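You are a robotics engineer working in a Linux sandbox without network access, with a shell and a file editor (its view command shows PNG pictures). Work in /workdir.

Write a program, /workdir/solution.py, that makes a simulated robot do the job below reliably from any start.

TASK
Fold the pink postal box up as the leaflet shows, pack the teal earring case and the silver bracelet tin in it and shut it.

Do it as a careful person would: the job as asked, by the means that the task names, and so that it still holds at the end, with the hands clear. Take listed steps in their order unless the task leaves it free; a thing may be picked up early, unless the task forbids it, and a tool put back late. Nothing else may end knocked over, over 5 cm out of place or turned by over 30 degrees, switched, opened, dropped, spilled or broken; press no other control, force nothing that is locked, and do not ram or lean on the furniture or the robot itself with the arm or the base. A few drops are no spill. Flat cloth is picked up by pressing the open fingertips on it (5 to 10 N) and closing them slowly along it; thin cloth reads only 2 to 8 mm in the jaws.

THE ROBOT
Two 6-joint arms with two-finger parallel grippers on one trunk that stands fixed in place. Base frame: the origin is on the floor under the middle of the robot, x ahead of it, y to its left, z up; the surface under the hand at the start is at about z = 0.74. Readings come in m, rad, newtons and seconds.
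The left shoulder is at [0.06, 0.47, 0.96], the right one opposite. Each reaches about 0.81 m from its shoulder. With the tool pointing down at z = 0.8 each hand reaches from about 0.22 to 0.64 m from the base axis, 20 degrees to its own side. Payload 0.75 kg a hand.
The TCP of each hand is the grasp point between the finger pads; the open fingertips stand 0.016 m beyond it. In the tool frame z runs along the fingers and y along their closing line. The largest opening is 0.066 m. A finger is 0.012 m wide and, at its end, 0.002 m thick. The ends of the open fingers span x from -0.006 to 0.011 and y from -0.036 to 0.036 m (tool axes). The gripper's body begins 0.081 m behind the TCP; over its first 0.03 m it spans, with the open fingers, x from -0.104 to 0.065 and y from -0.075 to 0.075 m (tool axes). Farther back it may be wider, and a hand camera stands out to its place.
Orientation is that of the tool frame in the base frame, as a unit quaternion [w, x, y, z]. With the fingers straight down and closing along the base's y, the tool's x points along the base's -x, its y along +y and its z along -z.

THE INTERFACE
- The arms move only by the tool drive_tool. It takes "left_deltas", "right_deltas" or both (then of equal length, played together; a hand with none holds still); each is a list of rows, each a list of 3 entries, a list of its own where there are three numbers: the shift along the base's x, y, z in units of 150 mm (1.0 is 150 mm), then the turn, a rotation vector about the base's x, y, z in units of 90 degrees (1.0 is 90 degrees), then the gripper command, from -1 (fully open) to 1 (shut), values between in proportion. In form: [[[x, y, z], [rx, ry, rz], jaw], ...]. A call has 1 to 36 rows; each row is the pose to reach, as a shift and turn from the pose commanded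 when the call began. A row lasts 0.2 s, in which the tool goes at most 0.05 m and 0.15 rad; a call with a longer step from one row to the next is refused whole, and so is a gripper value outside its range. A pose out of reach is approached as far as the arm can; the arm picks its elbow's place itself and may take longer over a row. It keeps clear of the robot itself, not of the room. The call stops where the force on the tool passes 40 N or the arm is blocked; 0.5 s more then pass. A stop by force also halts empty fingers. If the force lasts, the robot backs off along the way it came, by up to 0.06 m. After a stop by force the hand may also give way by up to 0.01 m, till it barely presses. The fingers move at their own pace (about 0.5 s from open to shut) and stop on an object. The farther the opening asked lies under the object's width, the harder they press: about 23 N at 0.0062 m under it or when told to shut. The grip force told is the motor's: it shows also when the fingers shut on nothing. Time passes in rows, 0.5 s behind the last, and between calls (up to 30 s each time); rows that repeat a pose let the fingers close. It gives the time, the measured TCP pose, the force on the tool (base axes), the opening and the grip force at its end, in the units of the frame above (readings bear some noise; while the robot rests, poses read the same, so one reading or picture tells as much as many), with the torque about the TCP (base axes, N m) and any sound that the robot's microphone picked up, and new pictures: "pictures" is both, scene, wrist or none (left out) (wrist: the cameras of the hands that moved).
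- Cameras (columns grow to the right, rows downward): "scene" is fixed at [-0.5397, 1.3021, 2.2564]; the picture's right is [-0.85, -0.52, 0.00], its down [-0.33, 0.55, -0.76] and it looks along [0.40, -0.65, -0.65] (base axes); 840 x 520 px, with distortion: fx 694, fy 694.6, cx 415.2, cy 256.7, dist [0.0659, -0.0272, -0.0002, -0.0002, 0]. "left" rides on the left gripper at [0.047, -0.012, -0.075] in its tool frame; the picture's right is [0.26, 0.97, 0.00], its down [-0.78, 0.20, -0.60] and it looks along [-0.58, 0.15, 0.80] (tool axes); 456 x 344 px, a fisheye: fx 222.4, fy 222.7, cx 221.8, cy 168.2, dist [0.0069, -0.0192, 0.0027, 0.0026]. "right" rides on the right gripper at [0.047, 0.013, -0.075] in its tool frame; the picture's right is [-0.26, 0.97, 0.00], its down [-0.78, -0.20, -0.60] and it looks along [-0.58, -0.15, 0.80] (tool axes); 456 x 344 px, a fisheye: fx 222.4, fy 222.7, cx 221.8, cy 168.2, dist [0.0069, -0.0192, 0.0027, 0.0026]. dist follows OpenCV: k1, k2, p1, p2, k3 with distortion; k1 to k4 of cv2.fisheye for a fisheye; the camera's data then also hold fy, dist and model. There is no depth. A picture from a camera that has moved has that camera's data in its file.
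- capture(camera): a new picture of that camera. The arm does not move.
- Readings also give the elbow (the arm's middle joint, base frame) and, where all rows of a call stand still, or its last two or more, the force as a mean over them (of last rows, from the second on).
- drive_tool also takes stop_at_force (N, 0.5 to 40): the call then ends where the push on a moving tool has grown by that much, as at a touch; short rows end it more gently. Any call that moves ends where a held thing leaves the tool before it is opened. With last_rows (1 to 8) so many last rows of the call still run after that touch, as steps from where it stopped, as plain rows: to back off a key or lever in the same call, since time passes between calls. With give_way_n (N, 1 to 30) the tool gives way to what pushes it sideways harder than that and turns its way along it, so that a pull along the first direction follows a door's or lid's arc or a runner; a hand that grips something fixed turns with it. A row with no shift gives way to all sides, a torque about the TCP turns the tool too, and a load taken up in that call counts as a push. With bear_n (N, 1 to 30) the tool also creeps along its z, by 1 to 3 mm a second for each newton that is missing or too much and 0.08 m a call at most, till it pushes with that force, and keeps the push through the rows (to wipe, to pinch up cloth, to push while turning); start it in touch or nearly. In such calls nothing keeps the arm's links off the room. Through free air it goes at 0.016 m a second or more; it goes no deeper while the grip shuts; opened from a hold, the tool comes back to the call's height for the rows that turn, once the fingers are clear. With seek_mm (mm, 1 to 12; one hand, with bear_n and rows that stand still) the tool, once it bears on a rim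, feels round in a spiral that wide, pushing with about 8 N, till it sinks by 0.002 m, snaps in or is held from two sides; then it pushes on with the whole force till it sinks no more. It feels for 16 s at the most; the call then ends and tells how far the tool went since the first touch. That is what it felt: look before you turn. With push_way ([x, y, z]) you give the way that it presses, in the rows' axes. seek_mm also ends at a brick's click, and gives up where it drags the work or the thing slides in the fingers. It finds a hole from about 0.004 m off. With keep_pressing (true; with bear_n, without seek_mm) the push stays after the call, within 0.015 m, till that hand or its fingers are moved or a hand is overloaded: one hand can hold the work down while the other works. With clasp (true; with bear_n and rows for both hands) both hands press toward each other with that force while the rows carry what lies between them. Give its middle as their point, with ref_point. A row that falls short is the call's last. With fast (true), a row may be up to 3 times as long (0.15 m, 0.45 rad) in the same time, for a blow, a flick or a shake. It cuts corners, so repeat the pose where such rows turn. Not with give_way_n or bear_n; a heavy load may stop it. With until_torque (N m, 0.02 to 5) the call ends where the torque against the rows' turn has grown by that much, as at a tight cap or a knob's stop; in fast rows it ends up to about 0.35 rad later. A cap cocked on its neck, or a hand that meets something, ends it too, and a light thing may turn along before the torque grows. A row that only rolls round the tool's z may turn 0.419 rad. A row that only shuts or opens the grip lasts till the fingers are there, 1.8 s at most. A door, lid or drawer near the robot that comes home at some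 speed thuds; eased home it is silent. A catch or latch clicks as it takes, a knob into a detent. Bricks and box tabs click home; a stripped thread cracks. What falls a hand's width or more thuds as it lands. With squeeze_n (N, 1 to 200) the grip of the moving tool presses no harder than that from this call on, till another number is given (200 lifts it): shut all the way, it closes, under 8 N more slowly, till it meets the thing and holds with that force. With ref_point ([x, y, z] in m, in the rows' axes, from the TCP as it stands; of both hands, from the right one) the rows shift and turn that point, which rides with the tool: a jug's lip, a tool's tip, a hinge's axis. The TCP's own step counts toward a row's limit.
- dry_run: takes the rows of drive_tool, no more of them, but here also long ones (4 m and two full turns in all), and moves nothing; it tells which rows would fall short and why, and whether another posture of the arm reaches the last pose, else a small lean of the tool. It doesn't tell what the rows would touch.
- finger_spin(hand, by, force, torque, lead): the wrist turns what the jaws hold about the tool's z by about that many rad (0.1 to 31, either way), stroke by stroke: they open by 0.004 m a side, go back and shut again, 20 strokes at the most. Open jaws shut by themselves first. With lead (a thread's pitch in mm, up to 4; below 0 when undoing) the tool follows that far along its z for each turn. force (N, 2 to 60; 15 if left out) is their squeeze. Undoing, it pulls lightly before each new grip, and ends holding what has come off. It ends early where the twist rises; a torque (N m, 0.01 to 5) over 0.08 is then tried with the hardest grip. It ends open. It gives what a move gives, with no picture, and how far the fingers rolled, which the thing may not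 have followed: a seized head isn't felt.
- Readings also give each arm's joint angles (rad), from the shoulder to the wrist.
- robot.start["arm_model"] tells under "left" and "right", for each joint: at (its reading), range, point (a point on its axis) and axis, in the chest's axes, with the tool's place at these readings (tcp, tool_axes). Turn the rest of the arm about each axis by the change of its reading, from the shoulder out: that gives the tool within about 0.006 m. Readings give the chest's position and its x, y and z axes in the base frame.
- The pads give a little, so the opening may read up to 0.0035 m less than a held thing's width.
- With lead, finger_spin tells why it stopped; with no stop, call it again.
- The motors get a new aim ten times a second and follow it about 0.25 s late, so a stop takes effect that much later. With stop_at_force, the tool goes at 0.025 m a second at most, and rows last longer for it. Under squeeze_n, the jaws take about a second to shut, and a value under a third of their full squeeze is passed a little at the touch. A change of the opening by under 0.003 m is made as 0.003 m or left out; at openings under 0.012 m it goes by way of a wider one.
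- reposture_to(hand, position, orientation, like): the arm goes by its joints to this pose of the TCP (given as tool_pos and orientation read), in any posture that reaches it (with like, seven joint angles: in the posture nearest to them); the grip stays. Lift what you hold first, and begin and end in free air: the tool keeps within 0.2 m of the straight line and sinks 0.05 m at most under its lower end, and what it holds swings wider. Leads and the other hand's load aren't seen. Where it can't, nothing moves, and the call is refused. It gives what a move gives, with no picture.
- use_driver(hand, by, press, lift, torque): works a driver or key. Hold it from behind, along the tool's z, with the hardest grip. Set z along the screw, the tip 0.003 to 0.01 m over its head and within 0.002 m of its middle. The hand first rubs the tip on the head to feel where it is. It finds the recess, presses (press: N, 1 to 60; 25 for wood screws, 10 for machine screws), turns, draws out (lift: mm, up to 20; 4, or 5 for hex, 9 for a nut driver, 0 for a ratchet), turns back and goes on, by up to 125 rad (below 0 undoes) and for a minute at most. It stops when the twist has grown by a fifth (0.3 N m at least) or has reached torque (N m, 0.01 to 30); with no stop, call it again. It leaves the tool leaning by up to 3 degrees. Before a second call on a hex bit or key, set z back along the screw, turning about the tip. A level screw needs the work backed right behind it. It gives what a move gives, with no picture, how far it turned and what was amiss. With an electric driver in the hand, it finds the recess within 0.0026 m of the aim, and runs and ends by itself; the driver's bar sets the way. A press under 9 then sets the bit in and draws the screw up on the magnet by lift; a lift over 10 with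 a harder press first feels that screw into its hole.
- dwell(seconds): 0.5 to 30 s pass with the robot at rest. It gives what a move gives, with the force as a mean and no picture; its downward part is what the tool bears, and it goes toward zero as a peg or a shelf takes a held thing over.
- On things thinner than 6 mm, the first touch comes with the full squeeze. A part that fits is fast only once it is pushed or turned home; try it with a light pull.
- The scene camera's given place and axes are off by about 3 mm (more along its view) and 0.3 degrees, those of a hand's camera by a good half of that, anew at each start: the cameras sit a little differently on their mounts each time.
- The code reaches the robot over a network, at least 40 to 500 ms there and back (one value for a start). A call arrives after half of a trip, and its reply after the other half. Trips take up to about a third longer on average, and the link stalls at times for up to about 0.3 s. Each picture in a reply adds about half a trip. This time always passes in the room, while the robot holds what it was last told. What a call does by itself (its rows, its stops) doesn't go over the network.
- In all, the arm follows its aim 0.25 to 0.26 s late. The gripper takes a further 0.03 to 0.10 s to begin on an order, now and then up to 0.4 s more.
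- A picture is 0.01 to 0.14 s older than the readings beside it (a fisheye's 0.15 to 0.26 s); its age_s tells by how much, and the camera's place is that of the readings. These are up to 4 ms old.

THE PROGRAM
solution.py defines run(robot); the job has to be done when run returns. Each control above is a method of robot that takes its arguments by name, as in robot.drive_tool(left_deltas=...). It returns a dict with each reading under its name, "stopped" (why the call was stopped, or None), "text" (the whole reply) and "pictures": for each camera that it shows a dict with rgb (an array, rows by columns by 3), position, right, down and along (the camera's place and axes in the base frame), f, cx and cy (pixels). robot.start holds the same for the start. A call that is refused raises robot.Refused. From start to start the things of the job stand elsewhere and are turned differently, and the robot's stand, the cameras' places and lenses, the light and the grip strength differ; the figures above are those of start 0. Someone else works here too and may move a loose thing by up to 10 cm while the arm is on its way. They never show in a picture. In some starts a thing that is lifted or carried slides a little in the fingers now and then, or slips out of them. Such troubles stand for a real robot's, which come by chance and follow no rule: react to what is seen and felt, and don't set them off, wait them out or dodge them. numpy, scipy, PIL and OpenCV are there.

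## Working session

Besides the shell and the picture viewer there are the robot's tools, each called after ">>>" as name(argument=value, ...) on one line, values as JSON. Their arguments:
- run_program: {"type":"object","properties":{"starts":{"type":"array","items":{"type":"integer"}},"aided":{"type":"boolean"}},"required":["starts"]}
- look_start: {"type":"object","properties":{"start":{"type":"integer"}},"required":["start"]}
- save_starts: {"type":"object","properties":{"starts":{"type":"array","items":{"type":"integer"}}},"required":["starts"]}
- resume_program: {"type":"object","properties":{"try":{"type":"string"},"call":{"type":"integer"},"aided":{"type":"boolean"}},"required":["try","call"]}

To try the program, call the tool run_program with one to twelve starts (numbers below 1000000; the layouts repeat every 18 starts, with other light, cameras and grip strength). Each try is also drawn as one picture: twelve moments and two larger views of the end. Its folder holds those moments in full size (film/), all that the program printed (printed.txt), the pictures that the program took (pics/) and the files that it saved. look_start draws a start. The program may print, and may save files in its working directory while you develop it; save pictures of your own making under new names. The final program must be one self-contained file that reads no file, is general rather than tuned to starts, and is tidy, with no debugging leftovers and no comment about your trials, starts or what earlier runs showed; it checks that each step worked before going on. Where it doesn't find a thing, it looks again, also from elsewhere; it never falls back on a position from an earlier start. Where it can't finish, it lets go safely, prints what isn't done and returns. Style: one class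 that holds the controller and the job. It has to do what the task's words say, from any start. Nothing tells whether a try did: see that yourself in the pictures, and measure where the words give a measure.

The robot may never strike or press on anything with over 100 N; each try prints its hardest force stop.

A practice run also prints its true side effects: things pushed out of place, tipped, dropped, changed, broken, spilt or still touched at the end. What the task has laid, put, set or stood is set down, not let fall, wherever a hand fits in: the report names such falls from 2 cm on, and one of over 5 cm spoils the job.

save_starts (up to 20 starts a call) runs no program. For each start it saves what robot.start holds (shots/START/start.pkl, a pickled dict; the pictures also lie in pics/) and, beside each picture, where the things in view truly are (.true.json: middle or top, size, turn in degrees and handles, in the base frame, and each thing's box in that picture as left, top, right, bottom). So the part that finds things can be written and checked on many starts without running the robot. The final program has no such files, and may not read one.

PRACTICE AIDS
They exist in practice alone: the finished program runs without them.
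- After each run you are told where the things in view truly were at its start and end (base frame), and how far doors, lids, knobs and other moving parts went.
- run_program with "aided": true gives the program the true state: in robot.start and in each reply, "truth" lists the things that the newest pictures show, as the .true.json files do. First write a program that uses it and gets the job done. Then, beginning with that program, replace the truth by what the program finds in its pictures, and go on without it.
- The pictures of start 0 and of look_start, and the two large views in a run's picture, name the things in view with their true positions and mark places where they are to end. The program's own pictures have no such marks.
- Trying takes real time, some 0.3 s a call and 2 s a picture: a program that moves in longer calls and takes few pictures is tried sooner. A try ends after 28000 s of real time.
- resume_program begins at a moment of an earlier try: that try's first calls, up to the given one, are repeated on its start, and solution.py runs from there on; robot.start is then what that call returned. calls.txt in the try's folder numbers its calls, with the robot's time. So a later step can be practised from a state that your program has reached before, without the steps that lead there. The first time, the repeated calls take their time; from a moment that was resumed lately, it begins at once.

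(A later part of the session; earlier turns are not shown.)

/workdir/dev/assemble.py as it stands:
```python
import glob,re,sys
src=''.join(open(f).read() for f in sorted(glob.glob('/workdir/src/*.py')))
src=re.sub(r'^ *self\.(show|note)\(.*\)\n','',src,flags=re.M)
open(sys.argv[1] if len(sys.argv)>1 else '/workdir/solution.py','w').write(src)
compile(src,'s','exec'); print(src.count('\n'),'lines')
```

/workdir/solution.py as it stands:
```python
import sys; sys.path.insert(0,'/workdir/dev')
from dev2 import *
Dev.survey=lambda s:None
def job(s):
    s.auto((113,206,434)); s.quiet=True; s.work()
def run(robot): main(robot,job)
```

View /workdir/runs/117_start206/film.png

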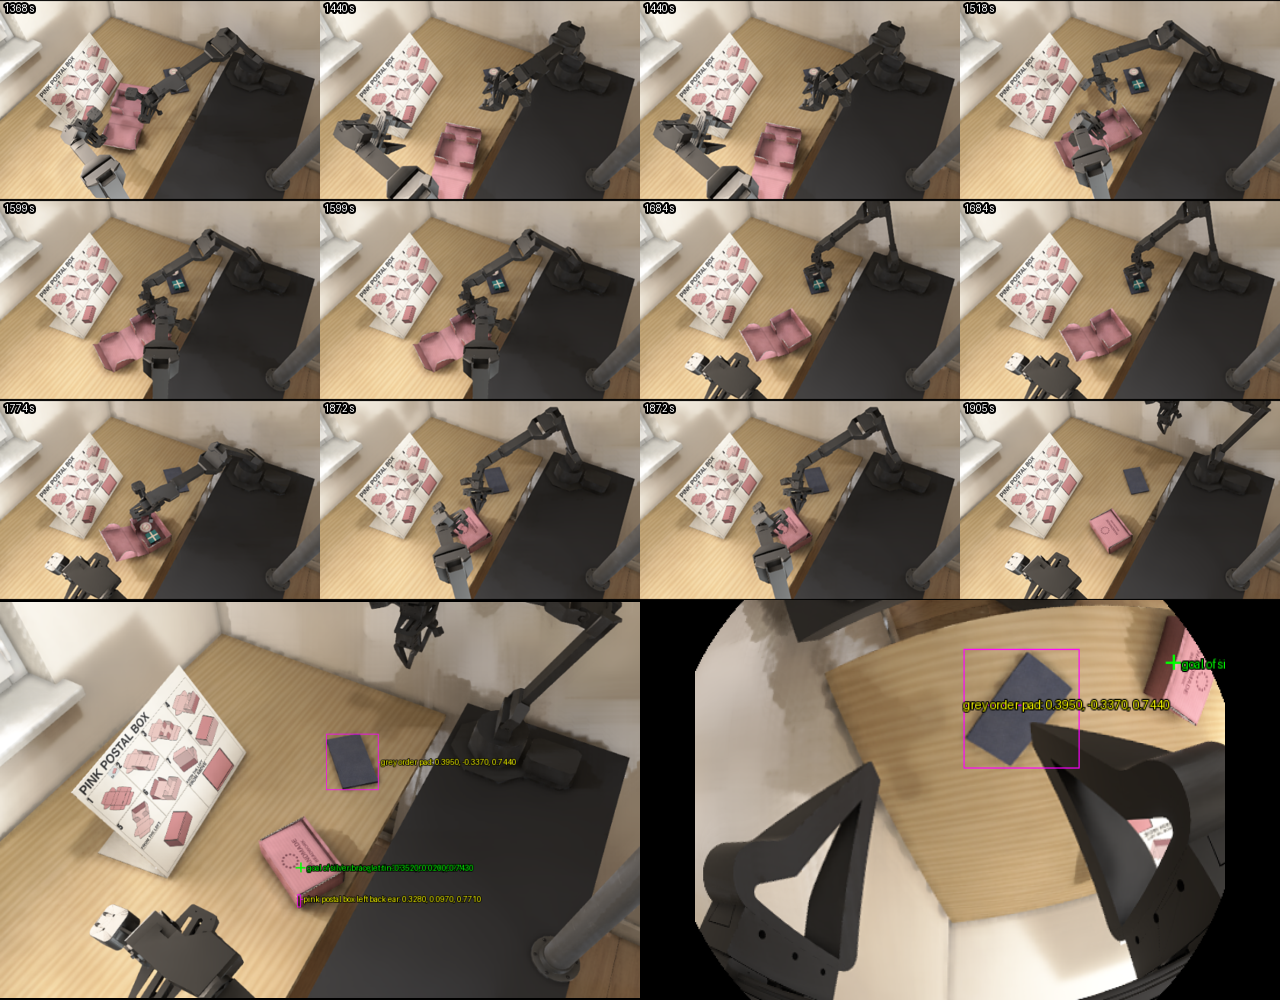

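```bash
cd /workdir && python3 dev/assemble.py /tmp/s.py && sed -n 1,480p /tmp/s.py
```

```text
1901 lines
"""Fold the pink postal box, pack the earring case and the bracelet tin, and shut it.

Box frame: origin under the middle of the floor, x along the long side, y toward the lid, z up.
"""
import re
from collections import namedtuple
from contextlib import suppress
from functools import partial
from itertools import product
from operator import attrgetter

import cv2
import numpy as np
from scipy.optimize import least_squares
from scipy.spatial import ConvexHull
from scipy.spatial.transform import Rotation

MM = 1e-3
EX, EY, EZ = np.eye(3)
TABLE = .74
CARD = 2.9 * MM
LEAFLET, LEAFLET_LEAN = (.42, .297), np.radians(27)
DESK, PAD = (.8, 1.2), (.1, .18, .008)
PLATFORM = np.array([-1, -.62, .785]), np.array([.18, .62, .835])       # the robot's, that the arms stand on
ARM_FOOT = np.array([-.1, -.1, -.13]), np.array([.1, .1, .04])          # from the shoulder
COLUMN = .085                                                           # radius of the one under the platform
ITEM_WIDTH, ITEM_HEIGHT = .056, .018
BERTH = .03                                                             # from the box's middle to a packed item's

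HANDS = ('left', 'right')
OTHER = {'left': 'right', 'right': 'left'}
SIDE = {'left': -1, 'right': 1}
JOINTS = [0, 1, 3, 4, 5, 6]
UPPER, BEND, FORE, HAND = .3059, .1959, .3001, .1997
TIP, OPEN = .016, .066
TIP_MIDDLE = np.array([4.5 * MM, 0, TIP])
STIFF = np.array([100, 265, 227, 35, 45, 20.])       # N m / rad
BAND = np.array([4.5, 13, 9.3, 3, 3, 4.5]) * 1e-3    # rad that friction lets a joint trail
PARK = np.array([.2, -.37, 1.88, 0, 1.63, .2])
CALIB_DOUBT = np.r_[[.02] * 3, [.04] * 3, .02, .02, [.002] * 3, [.005] * 3, [.0012] * 3, [.003] * 3]
DOWN = np.diag([-1., 1, -1])

# The hand as balls: x, y, z, radius (mm, tool frame) and the finger that each rides on.
BALLS = np.array(
    [(x, s * y, z, r, s) for s in (1, -1) for x, y, z, r in (
        (4.5, 2, 10, 4), (0, 4, -3, 5), (9, 4, -3, 5), (-6, 9, -20, 8), (13, 9, -20, 8),
        (-12, 13, -38, 10), (17, 13, -38, 10), (-16, 15, -57, 12), (19, 15, -57, 12))]
    + [(x, y, -94, 21, 0) for x in (-17, 9) for y in (-56, -28, 0, 28, 56)]
    + [(53, 0, -85, 21, 0), (-85, 0, -120, 33, 0), (-48, 0, -128, 20, 0),
       (-3, 0, -132, 38, 0), (0, 0, -168, 38, 0), (0, 0, -200, 44, 0)], float) * [MM, MM, MM, MM, 1]

RAIL = np.array([(x, y, -81) for x in (-38, 30) for y in (-75, 75)]) * MM      # corners of the fingers' rail

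# Corners of a finger (tool frame, y from its pad).
FINGER = np.array([(x, y, z) for z, xs, thick in ((16, (-1, 10), 2), (-57, (-22, 24), 25), (-75, (-22, 24), 40))
                   for x in xs for y in (0, thick)]) * MM

# Panels of the blank (mm): parent, a point of the crease, the way out from it, and the outline.
PANELS = {
    'floor': (None, (0, -61.5), (0, 1), [(-86.5, -61.5), (86.5, -61.5), (86.5, 61.5), (-86.5, 61.5)]),
    'front': ('floor', (0, -61.5), (0, -1), [(86.5, -61.5), (-86.5, -61.5), (-86.5, -119.4), (86.5, -119.4)]),
    'top': ('front', (0, -119.4), (0, -1), [(83.5, -119.4), (-83.5, -119.4), (-83.5, -126.3), (83.5, -126.3)]),
    'inner': ('top', (0, -126.3), (0, -1), [(83.5, -126.3), (-83.5, -126.3), (-82, -182.5), (82, -182.5)]),
    'back': ('floor', (0, 61.5), (0, 1), [(-86.5, 61.5), (86.5, 61.5), (86.5, 119.5), (-86.5, 119.5)]),
    'lid': ('back', (0, 119.5), (0, 1), [(-82.3, 119.5), (82.3, 119.5), (82.3, 232.8), (-82.3, 232.8)]),
    'flap': ('lid', (0, 232.8), (0, 1), [(-78, 232.8), (78, 232.8), (66, 283), (-66, 283)]),
    **{name + mark: (parent + mark * (parent == 'side'), (s * x, y), (s * u, v), [(s * a, b) for a, b in outline][::s])
       for s, mark in ((1, '+'), (-1, '-')) for name, parent, (x, y), (u, v), outline in (
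           ('side', 'floor', (86.5, 0), (1, 0), [(86.5, -58.2), (144.5, -58.2), (144.5, 58.2), (86.5, 58.2)]),
           ('front ear', 'side', (116, -58.2), (0, -1),
            [(143, -58.2), (89, -58.2), (89, -117), (134, -117), (143, -103)]),
           ('back ear', 'side', (116, 58.2), (0, 1), [(89, 58.2), (143, 58.2), (143, 103), (134, 117), (89, 117)]),
           ('wing', 'lid', (82.3, 176.5), (1, 0),
            [(82.3, 125), (86, 126), (100, 134), (115, 151), (126, 174), (131, 195), (131, 210), (82.3, 229)]))}}
FLOOR_BACK = [(x, y, (y - 25) ** 2 / 400) for x in (-20, 0, 20) for y in (15, 25, 35)]
RIDGE = np.array([0, -.0555, .062])       # inner rim of the front wall's top
ROLL = 'front', 'top', 'inner'
ROLLED = dict.fromkeys((*ROLL, 'side+', 'side-', 'front ear+', 'front ear-'), 89.6)
SPRUNG = [dict(zip(ROLL, angles)) for angles in ((15, 40, 55), (35, 50, 70), (55, 65, 70))]


Fit = namedtuple('Fit', 'box angles cameras score share count info misfits')
Task = namedtuple('Task', 'paths costs widths picks hands coupling presses sweep', defaults=[HANDS, None, False, ()])
Load = namedtuple('Load', 'hand name source grip')
Plan = namedtuple('Plan', 'cost hand path others')
SCORE = attrgetter('score')


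class Stuck(Exception):
    """The job cannot go on."""


def unit(v):
    return np.asarray(v, float) / np.linalg.norm(v, axis=-1, keepdims=True)


def rot(v):
    v = np.asarray(v, float)
    return cv2.Rodrigues(v)[0] if v.ndim == 1 else Rotation.from_rotvec(v).as_matrix()


def turn(axis, degrees):
    return rot(np.multiply.outer(np.radians(degrees), axis))


def pose(p=(0, 0, 0), R=np.eye(3)):
    T = np.zeros(np.broadcast_shapes(np.shape(p)[:-1], np.shape(R)[:-2]) + (4, 4))
    T[..., :3, :3], T[..., :3, 3], T[..., 3, 3] = R, p, 1
    return T


def inv(T):
    return pose(-T[:3, :3].T @ T[:3, 3], T[:3, :3].T)


def apply(T, P):
    origin = T[..., :3, 3] if np.ndim(P) == 1 else T[..., None, :3, 3]
    return np.asarray(P) @ np.swapaxes(T[..., :3, :3], -1, -2) + origin


def nudge(x):
    return pose(x[:3], rot(x[3:]))


def gap(A, B):
    return np.r_[A[:3, 3] - B[:3, 3], Rotation.from_matrix(A[:3, :3] @ B[:3, :3].T).as_rotvec()]


def shifted(T, d):
    return pose(T[:3, 3] + d[:3], rot(d[3:]) @ T[:3, :3])


def raised(T, height):
    return pose(T[..., :3, 3] + EZ * height, T[..., :3, :3])


def heading(T):
    return np.arctan2(T[1, 0], T[0, 0])


def slid(T, steps=np.zeros(3)):
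    """The pose laid flat on the table and moved by steps of x, y and yaw."""
    return pose(steps * [1, 1, 0] + [*T[:2, 3], TABLE], rot((steps[..., 2:] + heading(T)) * EZ))


def by_tip(P, R, y=0.):
    """Tool pose that has the lower corner of the fingertip at tool y on the point P."""
    x = (4.5 - 5.5 * np.tanh(8 * R[..., 2, 0])) * MM
    return pose(P - R[..., 0] * x[..., None] - R[..., 1] * np.asarray(y)[..., None] - R[..., 2] * TIP, R)


def crease(name):
    """Frame of a panel in the flat blank: x out from its crease, y along it."""
    _, point, out, _ = PANELS[name]
    u = np.r_[out, 0.]
    return pose(np.r_[np.array(point) * MM, CARD / 2], np.column_stack([u, np.cross(EZ, u), EZ]))


NAMES = list(PANELS)
CREASES = {name: crease(name) for name in PANELS}
OUTLINES = {name: apply(inv(CREASES[name]), np.c_[np.array(p[3]) * MM, np.zeros(len(p[3]))])[:, :2]
            for name, p in PANELS.items()}
LINKS = {name: inv(CREASES[p[0]]) @ CREASES[name] for name, p in PANELS.items() if p[0]}


def panel_frames(angles):
    """Frames of all panels in the box frame, for fold angles in degrees."""
    frames = {'floor': CREASES['floor']}
    for name, link in LINKS.items():
        frames[name] = frames[PANELS[name][0]] @ link @ pose(R=rot(-EY * np.radians(angles.get(name, 0))))
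    return frames


def box_distance(P, low, high):
    """Signed distance from points to a block that is square to the axes."""
    d = np.maximum(low - P, P - high)
    return np.sqrt((np.maximum(d, 0) ** 2).sum(-1)) + np.minimum(d.max(-1), 0)


def hand_balls(T, width):
    return apply(T, BALLS[:, :3] + np.multiply.outer(np.asarray(width) / 2, BALLS[:, 4:] * EY))


def card_clearance(P, r, angles):
    """Least distance of balls (box frame) from the table and the panels that stand up."""
    d = P[..., 2] - CARD
    for name, frame in panel_frames(angles).items():
        if frame[2, 2] < .999 or frame[2, 3] > CARD:
            low, high = np.r_[OUTLINES[name].min(0), -CARD / 2], np.r_[OUTLINES[name].max(0), CARD / 2]
            d = np.minimum(d, box_distance(apply(inv(frame), P), low, high))
    return (d - r).min(-1)


def apart(A, ra, B, rb):
    """Least distances between each of the sets of balls A and each of B."""
    flat, ra, out = np.float32(B).reshape(-1, 3), np.float32(ra)[:, None], []
    for a in np.float32(A):
        d2 = (a * a).sum(1)[:, None] + (flat * flat).sum(1) - 2 * a @ flat.T
        out.append(((np.sqrt(np.maximum(d2, 0)) - ra).min(0).reshape(len(B), -1) - rb).min(1))
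    return np.array(out)


class Stroke:
    """The family of hand poses that work across one crease; 'pick' narrows it down to one.
    A leaning finger's flank is to stay within 'lane' mm of the middle."""

    def __init__(self, frame, stations, ramps, leans=range(-45, 46, 15), lane=np.inf):
        self.frame, self.pick, self.offset, self.ramp, self.width = frame, slice(None), np.zeros(2), 0., OPEN / MM
        self.grid = np.array(list(product(stations, ramps, leans, (1, -1))), float)
        station, ramp, lean, _ = self.grid.T
        self.costs = ((ramp - ramps[0]) / 12) ** 2 + (lean / 45) ** 2 + ((station - np.mean(stations)) / 80) ** 2 \
            + (np.maximum(0, np.abs(station + 1.85 * lean) - lane) / 6) ** 2

    @property
    def y(self):
        return self.grid[self.pick, 3] * self.width * MM / 2

    def at(self, out, up, ramp=None, width=None, push=(0, 0), finger=1, depth=0.):
        """Way with the tip of the outer (1) or inner (-1) finger at a place, in mm from the crease."""
        (place, own, lean, flip), width = self.grid[self.pick].T, self.width if width is None else width
        R = turn(EY, own + (self.ramp if ramp is None else ramp)) @ turn(EZ, -90 * flip) @ DOWN @ turn(EY, -lean * flip)
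        P = np.stack(np.broadcast_arrays(out + self.offset[0], place, up + self.offset[1]), -1) + depth * R[..., 2]
        T = self.frame @ by_tip(P * MM, R, finger * flip * width * MM / 2)
        return T, width * MM, self.frame[:3, :3] @ (push[0], 0, push[1])

    def arc(self, angle, radius, inward=0., along=0., lower=0.):
        """Way on a circle round the crease, with a push toward the crease and along the circle."""
        c, s = np.cos(np.radians(angle)), np.sin(np.radians(angle))
        return self.at(radius * c, radius * s - lower, push=(-inward * c - along * s, -inward * s + along * c))


def camera_pose(pic):
    u, _, v = np.linalg.svd(np.column_stack([pic['right'], pic['down'], pic['along']]))
    return pose(pic['position'], u @ v)


def rims(step=.006):
    """Points along the panels' rims: panel's number, place, outward direction, and the crease's number (0: cut)."""
    rows = []
    for k, name in enumerate(NAMES):
        joined = [k] + [j for j, child in enumerate(NAMES) if PANELS[child][0] == name]
        for a, b in zip(OUTLINES[name], np.roll(OUTLINES[name], -1, 0)):
            middle = apply(CREASES[name], np.r_[(a + b) / 2, 0])
            on = [j for j in joined if j and abs(apply(inv(CREASES[NAMES[j]]), middle)[0]) < 1e-4]
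            n, out = int(np.linalg.norm(b - a) / step), unit(b - a)[::-1] * [1, -1]
            rows += [(k, *(a + (b - a) * (i + .5) / n), 0, *out, 0, max(on, default=0)) for i in range(n)]
    rows = np.array(rows)
    return rows[:, 0].astype(int), rows[:, 1:4], rows[:, 4:7], rows[:, 7].astype(int)


def fences(outline):
    """The half planes of a convex outline, padded to eight."""
    out = unit(np.roll(outline, -1, 0) - outline)[:, ::-1] * [1, -1]
    return np.resize(np.c_[out, -(out * outline).sum(1)], (8, 3))


def lineage(name):
    return {name} | lineage(PANELS[name][0]) if name else set()


RIM_PANEL, RIM_POINT, RIM_OUT, RIM_CREASE = rims()
FENCES = np.array([fences(OUTLINES[name]) for name in NAMES])
MOVED_BY = np.array([[crease in lineage(name) for crease in NAMES[1:]] for name in NAMES])
FINE_OUTLINES = [np.c_[np.linspace(o, np.roll(o, -1, 0), 4, False, axis=1).reshape(-1, 2), np.zeros(4 * len(o))]
                 for o in OUTLINES.values()]


def box_frames(box, angles):
    return box @ np.array(list(panel_frames(angles).values()))


def outline_points(angles):
    return np.concatenate([apply(f, o) for f, o in zip(panel_frames(angles).values(), FINE_OUTLINES)])[::2]


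def first_hit(frames, eye, P, margin=0.):
    """For rays from the eye through points: the first panel met (-1: none), and how far beyond the point."""
    R, origin = frames[:, :3, :3], frames[:, :3, 3]
    e, d = np.einsum('kij,ki->kj', R, eye - origin), unit(P - eye) @ R
    t = (np.sign(e[:, 2:]) * CARD / 2 - e[:, 2:]) / (d[..., 2] + 1e-12)
    at = e[:, None, :2] + t[..., None] * d[..., :2]
    inside = (at @ np.swapaxes(FENCES[..., :2], 1, 2) + FENCES[:, None, :, 2]).max(-1) < margin
    t = np.where(inside & (t > 0), t, np.inf)
    return np.where(np.isfinite(t.min(0)), t.argmin(0), -1), t.min(0) - np.linalg.norm(P - eye, axis=1)


class View:
    """A wrist picture, the pose of its camera, the arm's posture, and what the colours tell."""

    def __init__(self, pic, T, hand, q):
        self.pic, self.T, self.hand, self.q = pic, T, hand, q
        rgb = cv2.GaussianBlur(pic['rgb'].astype(np.float32), (0, 0), .7)
        level = rgb.mean(-1)
        self.red, self.blue = ((rgb[..., k] - rgb[..., 1]) / (level + 20) for k in (0, 2))
        self.pink, self.light = self.blue + .6 * self.red, np.log(level + 10)
        self.wood = np.clip((-.12 - self.blue + .15 * self.red) / .06, 0, 1)
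        full = rgb / np.maximum(np.percentile(rgb, 99.5, (0, 1)), 160)       # 1 where a colour is blown out
        self.glare = np.clip((full[..., 0] - .87) / .04, 0, 1)
        self.card = np.clip((self.pink - .025) / .05, -1, 1)
        self.card[(self.card < 0) & (self.glare > 0) & (self.blue > -.11)] = 0
        self.teal = np.clip(-self.red / .15 - 1, 0, 1)
        self.pale = np.log((rgb.min(-1) + 10) / (np.percentile(rgb.min(-1), 65) + 10))
        self.white = np.exp(-(self.blue / .15) ** 2 - (self.red / .2) ** 2) * np.clip(self.pale / .2, 0, 1)
        self.dark = (level < .4 * np.percentile(level, 80)) & (self.red < .25)
        self.hidden = np.zeros(level.shape, np.uint8)
        blank = cv2.erode(np.uint8((full.min(-1) > .93) & (np.abs(self.red) < .08)), np.ones((11, 11)))
        self.cover = cv2.dilate(cv2.erode(np.uint8(self.dark), np.ones((5, 5))), np.ones((9, 9))) | blank

    def edginess(self):
        light, blue = (np.hypot(*np.gradient(cv2.GaussianBlur(a, (0, 0), 1))) for a in (self.light, self.blue))
        return np.tanh(8 * light + 25 * blue) * (self.cover == 0)

    def project(self, P, T=None):
        T = self.T if T is None else T
        Q, k = (np.asarray(P) - T[:3, 3]) @ T[:3, :3], self.pic['dist']
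        r = np.hypot(Q[..., 0], Q[..., 1]) + 1e-12
        a = np.arctan2(r, Q[..., 2])
        b = np.minimum(a * a, 2)
        s = a * (1 + b * (k[0] + b * (k[1] + b * (k[2] + b * k[3])))) / r
        return Q[..., :2] * s[..., None] * (self.pic['f'], self.pic['fy']) + (self.pic['cx'], self.pic['cy'])

    @staticmethod
    def read(image, uv, outside=0.):
        flat = np.float32(uv).reshape(-1, 2)
        grid = np.resize(flat, (len(flat) // 4096 + 1, min(len(flat), 4096), 2))
        out = cv2.remap(np.float32(image), grid, None, cv2.INTER_LINEAR, borderValue=[outside] * 4)
        return out.reshape((-1,) + image.shape[2:])[:len(flat)].reshape(uv.shape[:-1] + image.shape[2:])

    def fill(self, image, P, T=None, value=1):
        cv2.fillPoly(image, [np.int32(self.project(P, T) * 8)], value, shift=3)

    def hide_robot(self, fingers, P, r):
        """Leave out the own fingers, the balls that stand for the rest of the robot, and the black corners."""
        for finger in fingers:
            cv2.fillConvexPoly(self.hidden, cv2.convexHull(np.int32(self.project(finger))), 1)
        for uv, size in zip(self.project(P), self.pic['f'] * (r + .004) / np.linalg.norm(P - self.T[:3, 3], axis=1)):
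            cv2.circle(self.hidden, (int(uv[0]), int(uv[1])), int(1.1 * size), 1, -1)
        v, u = np.indices(self.hidden.shape)
        corners = np.hypot(u - self.pic['cx'], v - self.pic['cy']) > self.pic['f']
        self.hidden = cv2.dilate(self.hidden | corners, np.ones((7, 7)))
        self.cover |= self.hidden

    def overlap(self, frames, T):
        """Pink minus other pixels within the box's outline."""
        mask = np.zeros_like(self.hidden)
        for frame, outline in zip(frames, FINE_OUTLINES):
            self.fill(mask, apply(frame, outline), T)
        return self.card[mask > self.cover].sum()

    def edges(self, frames, T):
        """The edges that show from T: rim numbers, points, pixels, normals in the picture, and which end the pink."""
        eye, R = T[:3, 3], frames[RIM_PANEL, :3, :3]
        P = (R @ RIM_POINT[..., None])[..., 0] + frames[RIM_PANEL, :3, 3]
        out, ray = (R @ RIM_OUT[..., None])[..., 0], unit(P - eye)
        face = -np.sign((ray * R[..., 2]).sum(1))[:, None] * R[..., 2]
        P = P + face * CARD / 2
        across = unit(np.cross(np.cross(out, face), ray))
        across *= np.sign((across * out).sum(1))[:, None]
        pixel = np.linalg.norm(P - eye, axis=1) / self.pic['f']
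        own, _ = first_hit(frames, eye, P - out * .002)
        beyond, depth = first_hit(frames, eye, P + across * (2 * pixel + CARD)[:, None], .001)
        parallel = np.abs((frames[beyond, :3, 2] * face).sum(1)) > .9
        level = parallel & (np.abs(((P - frames[beyond, :3, 3]) * face).sum(1)) < .004) & (beyond >= 0)
        band = (RIM_CREASE == 0) & (-(ray * out).sum(1) * CARD > 1.5 * pixel)
        uv = self.project(P, T)
        covered = sum(self.read(self.cover, self.project(P + across * k * pixel[:, None], T), 1) for k in (-2.5, 2.5))
        i = np.flatnonzero((own == RIM_PANEL) & (-(ray * face).sum(1) > .1) & ~level & ((beyond < 0) | band | ~parallel)
                           & ((depth > -.01) | (RIM_CREASE > 0)) & (covered == 0))
        along = unit(self.project(P[i] + np.cross(out[i], face[i]) * 1e-4, T) - uv[i])[:, ::-1] * [1, -1]
        normal = along * np.sign(((self.project(P[i] + across[i] * 1e-4, T) - uv[i]) * along).sum(1))[:, None]
        return i, P[i], uv[i], normal, ((beyond < 0) | band)[i]

    def slopes(self, frames, T):
        """The edges that show, and how far they shift with the box's x, y, yaw and angles and the camera's pose."""
        i, P, uv, normal, ends = self.edges(frames, T)
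        g = np.stack([((self.project(P + 1e-5 * e, T) - uv) * normal).sum(1) for e in np.eye(3)], 1) / 1e-5
        middle = apply(frames[0], inv(CREASES['floor'])[:3, 3])
        bends = -(np.cross(P[:, None] - frames[1:, :3, 3], g[:, None]) * frames[1:, :3, 1]).sum(2)
        by_box = np.c_[g[:, :2], np.cross(P - middle, g)[:, 2], bends * MOVED_BY[RIM_PANEL[i]]]
        return RIM_PANEL[i], uv, normal, ends, by_box, -np.c_[g, np.cross(P - T[:3, 3], g)]

    def steps(self, uv, normal, ends, reach):
        """How well the picture shows each edge at offsets along its normal."""
        offsets = np.arange(-reach - 1.5, reach + 1.6, .5)
        at = uv[:, None, None] + normal[:, None, None] * offsets[:, None, None] \
            + (normal[:, ::-1] * [1, -1])[:, None, None] * np.arange(-3, 4, 1.5)[:, None]
        seen = self.read(np.dstack([self.pink, self.light, 1. - self.cover, self.glare]), at).mean(2)
        inner, outer = (seen[:, :-6] + seen[:, 1:-5]) / 2, (seen[:, 6:] + seen[:, 5:-1]) / 2
        drop = (inner[..., 0] - outer[..., 0]) / .12 * np.clip((inner[..., 0] + .02 + .1 * inner[..., 3]) / .05, 0, 1)
        shade = np.abs(inner[..., 1] - outer[..., 1]) / .25 * (np.minimum(inner[..., 0], outer[..., 0]) > .02)
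        return offsets[3:-3], np.where(ends[:, None], drop, shade) * (np.minimum(inner[..., 2], outer[..., 2]) > .99)


def fit_box(views, box, angles, doubt, rounds=7):
    """Fit the box's edges to views. 'doubt' holds how far x, y, yaw, each angle and each camera may be off (m, rad)."""
    n, start = len(NAMES) + 2, np.radians([angles[name] for name in NAMES[1:]])
    x = np.zeros(len(doubt))
    for k in range(rounds + 1):
        B = slid(box, x[:3])
        bent = dict(zip(NAMES[1:], np.degrees(start + x[3:n])))
        frames, cameras = box_frames(B, bent), [shifted(v.T, d) for v, d in zip(views, x[n:].reshape(-1, 6))]
        rows = []
        for j, (view, T) in enumerate(zip(views, cameras)):
            panel, uv, normal, ends, by_box, by_camera = view.slopes(frames, T)
            if not len(uv):
                continue
            J = np.zeros((len(uv), len(x)))
            J[:, :n], J[:, n + 6 * j:n + 6 * j + 6] = by_box, by_camera
            width = np.clip(np.linalg.norm(J * doubt, axis=1), 2, 16) * .6 ** k + 1
            offsets, strength = view.steps(uv, normal, ends, np.ceil(2.2 * width.max()))
            peak = (strength[:, 1:-1] >= strength[:, :-2]) & (strength[:, 1:-1] > strength[:, 2:])
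            merit = peak * np.tanh(strength[:, 1:-1]) * np.exp(-.5 * (offsets[1:-1] / width[:, None] / 1.3) ** 2)
            best = merit.argmax(1) + 1
            a, b, c = (strength[np.arange(len(uv)), best + d] for d in (-1, 0, 1))
            found = (merit.max(1) > .05) & (b > .35)
            rows.append((J, offsets[best] + np.clip((a - c) / (a - 2 * b + c - 1e-9), -1, 1) / 4,
                         found * np.minimum(b, 1) * np.where(ends, 1, .4), width, ends, panel))
        if not rows:
            return Fit(box, angles, cameras, -np.inf, 0., 0, np.diag(doubt ** -2.), [])
        J, error, weight, width, ends, panel = map(np.concatenate, zip(*rows))
        step = np.zeros(len(x))
        for scale in (1.5, .7, .5, .5):
            w = weight / (1 + ((error - J @ step) / (scale * width)) ** 2) / (1.5 * width) ** 2
            info = (J.T * w) @ J + np.diag(doubt ** -2.)
            step = np.linalg.solve(info, (J.T * w) @ error - x / doubt ** 2)
        x += step
    hit = (weight > 0) & (np.abs(error) < 1.5)
    score = sum(v.overlap(frames, T) for v, T in zip(views, cameras)) / 30 + (hit - np.where(ends, .6, .4)).sum()
    misfits = [name for k, name in enumerate(NAMES) if (.55 - hit[ends & (panel == k)]).sum() > 3]
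    return Fit(B, bent, cameras, score, hit[ends].sum() / max(ends.sum(), 1), hit.sum(), info, misfits)


def oblong(x, y, a, b, z=0.):
    return np.array([(x + u * a / 2, y + v * b / 2, z) for u, v in ((-1, -1), (1, -1), (1, 1), (-1, 1))])


# The things to be packed, from above: the yaws to try, and qualities of the pixels with the pieces that have them.
CIRCLE = turn(EZ, np.arange(0, 360, 15))[..., 0]
ITEMS = {
    'earring case': (np.arange(0, 90, 2), [
        (lambda view: view.teal, [oblong(x, y, .023, .023) for x, y in product((-.0155, .0155), repeat=2)])]),
    'bracelet tin': ([0], [
        (lambda view: 1.5 * view.pale + .6 * view.white - view.teal, [CIRCLE * ITEM_WIDTH / 2]),
        (lambda view: 4 * np.maximum(view.red, 0), [oblong(x, y, .004, .004) for x, y, _ in CIRCLE * .019])])}


def match(views, layers, middle, span, yaws, cell, rim, eye=100 * EZ):
    """Find a shape from above. A layer is a quality of the pixels, a height, and the convex pieces that have that
    quality; they are seen from 'eye', which is given from the shape. Returns the pose and the contrast to the rim."""
    radius = max(np.hypot(*piece[:, :2].T).max() + piece[:, 2].max() for *_, pieces in layers for piece in pieces)
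    size = int((radius + rim) / cell) + 1
    axes = [m + np.arange(-(s // cell) - size, s // cell + size + 1) * cell for m, s in zip(middle, np.resize(span, 2))]
    grid, maps = np.stack(np.meshgrid(*axes, [0.], indexing='ij'), -1)[:, :, 0], []
    for quality, height, _ in layers:
        seen = sum(view.read(np.dstack([quality(view), np.ones_like(view.red)]) * (1 - view.hidden[..., None]),
                             view.project(grid + EZ * height)) for view in views)
        maps.append(seen[..., 0] / (seen[..., 1] + .2))
    disc, best = cv2.getStructuringElement(cv2.MORPH_ELLIPSE, (2 * int(rim / cell) + 1,) * 2), (-np.inf,)
    for yaw in yaws:
        score = 0
        for image, (*_, pieces) in zip(maps, layers):
            inside = np.zeros((2 * size + 1,) * 2, np.uint8)
            for piece in pieces:
                P = piece @ rot(EZ * yaw).T
                P = eye[:2] + (P[:, :2] - eye[:2]) * eye[2] / np.maximum(eye[2] - P[:, 2:], .4 * eye[2])
                cv2.fillConvexPoly(inside, cv2.convexHull(np.int32((P[:, ::-1] / cell + size) * 16)), 1, shift=4)
            ring = cv2.dilate(inside, disc) - inside
            template = np.float32(inside / max(inside.sum(), 1) - ring / max(ring.sum(), 1))
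            score = score + cv2.matchTemplate(image, template, cv2.TM_CCORR)
        i, j = np.unravel_index(score.argmax(), score.shape)
        if score[i, j] > best[0]:
            best = score[i, j], pose(grid[i + size, j + size] + EZ * TABLE, rot(EZ * yaw))
    return best[1], best[0] / len(layers)


class BoxPacker:
    def __init__(self, robot):
        self.robot, self.now = robot, robot.start
        chest, model = np.array(self.now['chest position']), robot.start['arm_model']
        self.shoulder = {h: chest + model[h]['point'][1] for h in HANDS}
```

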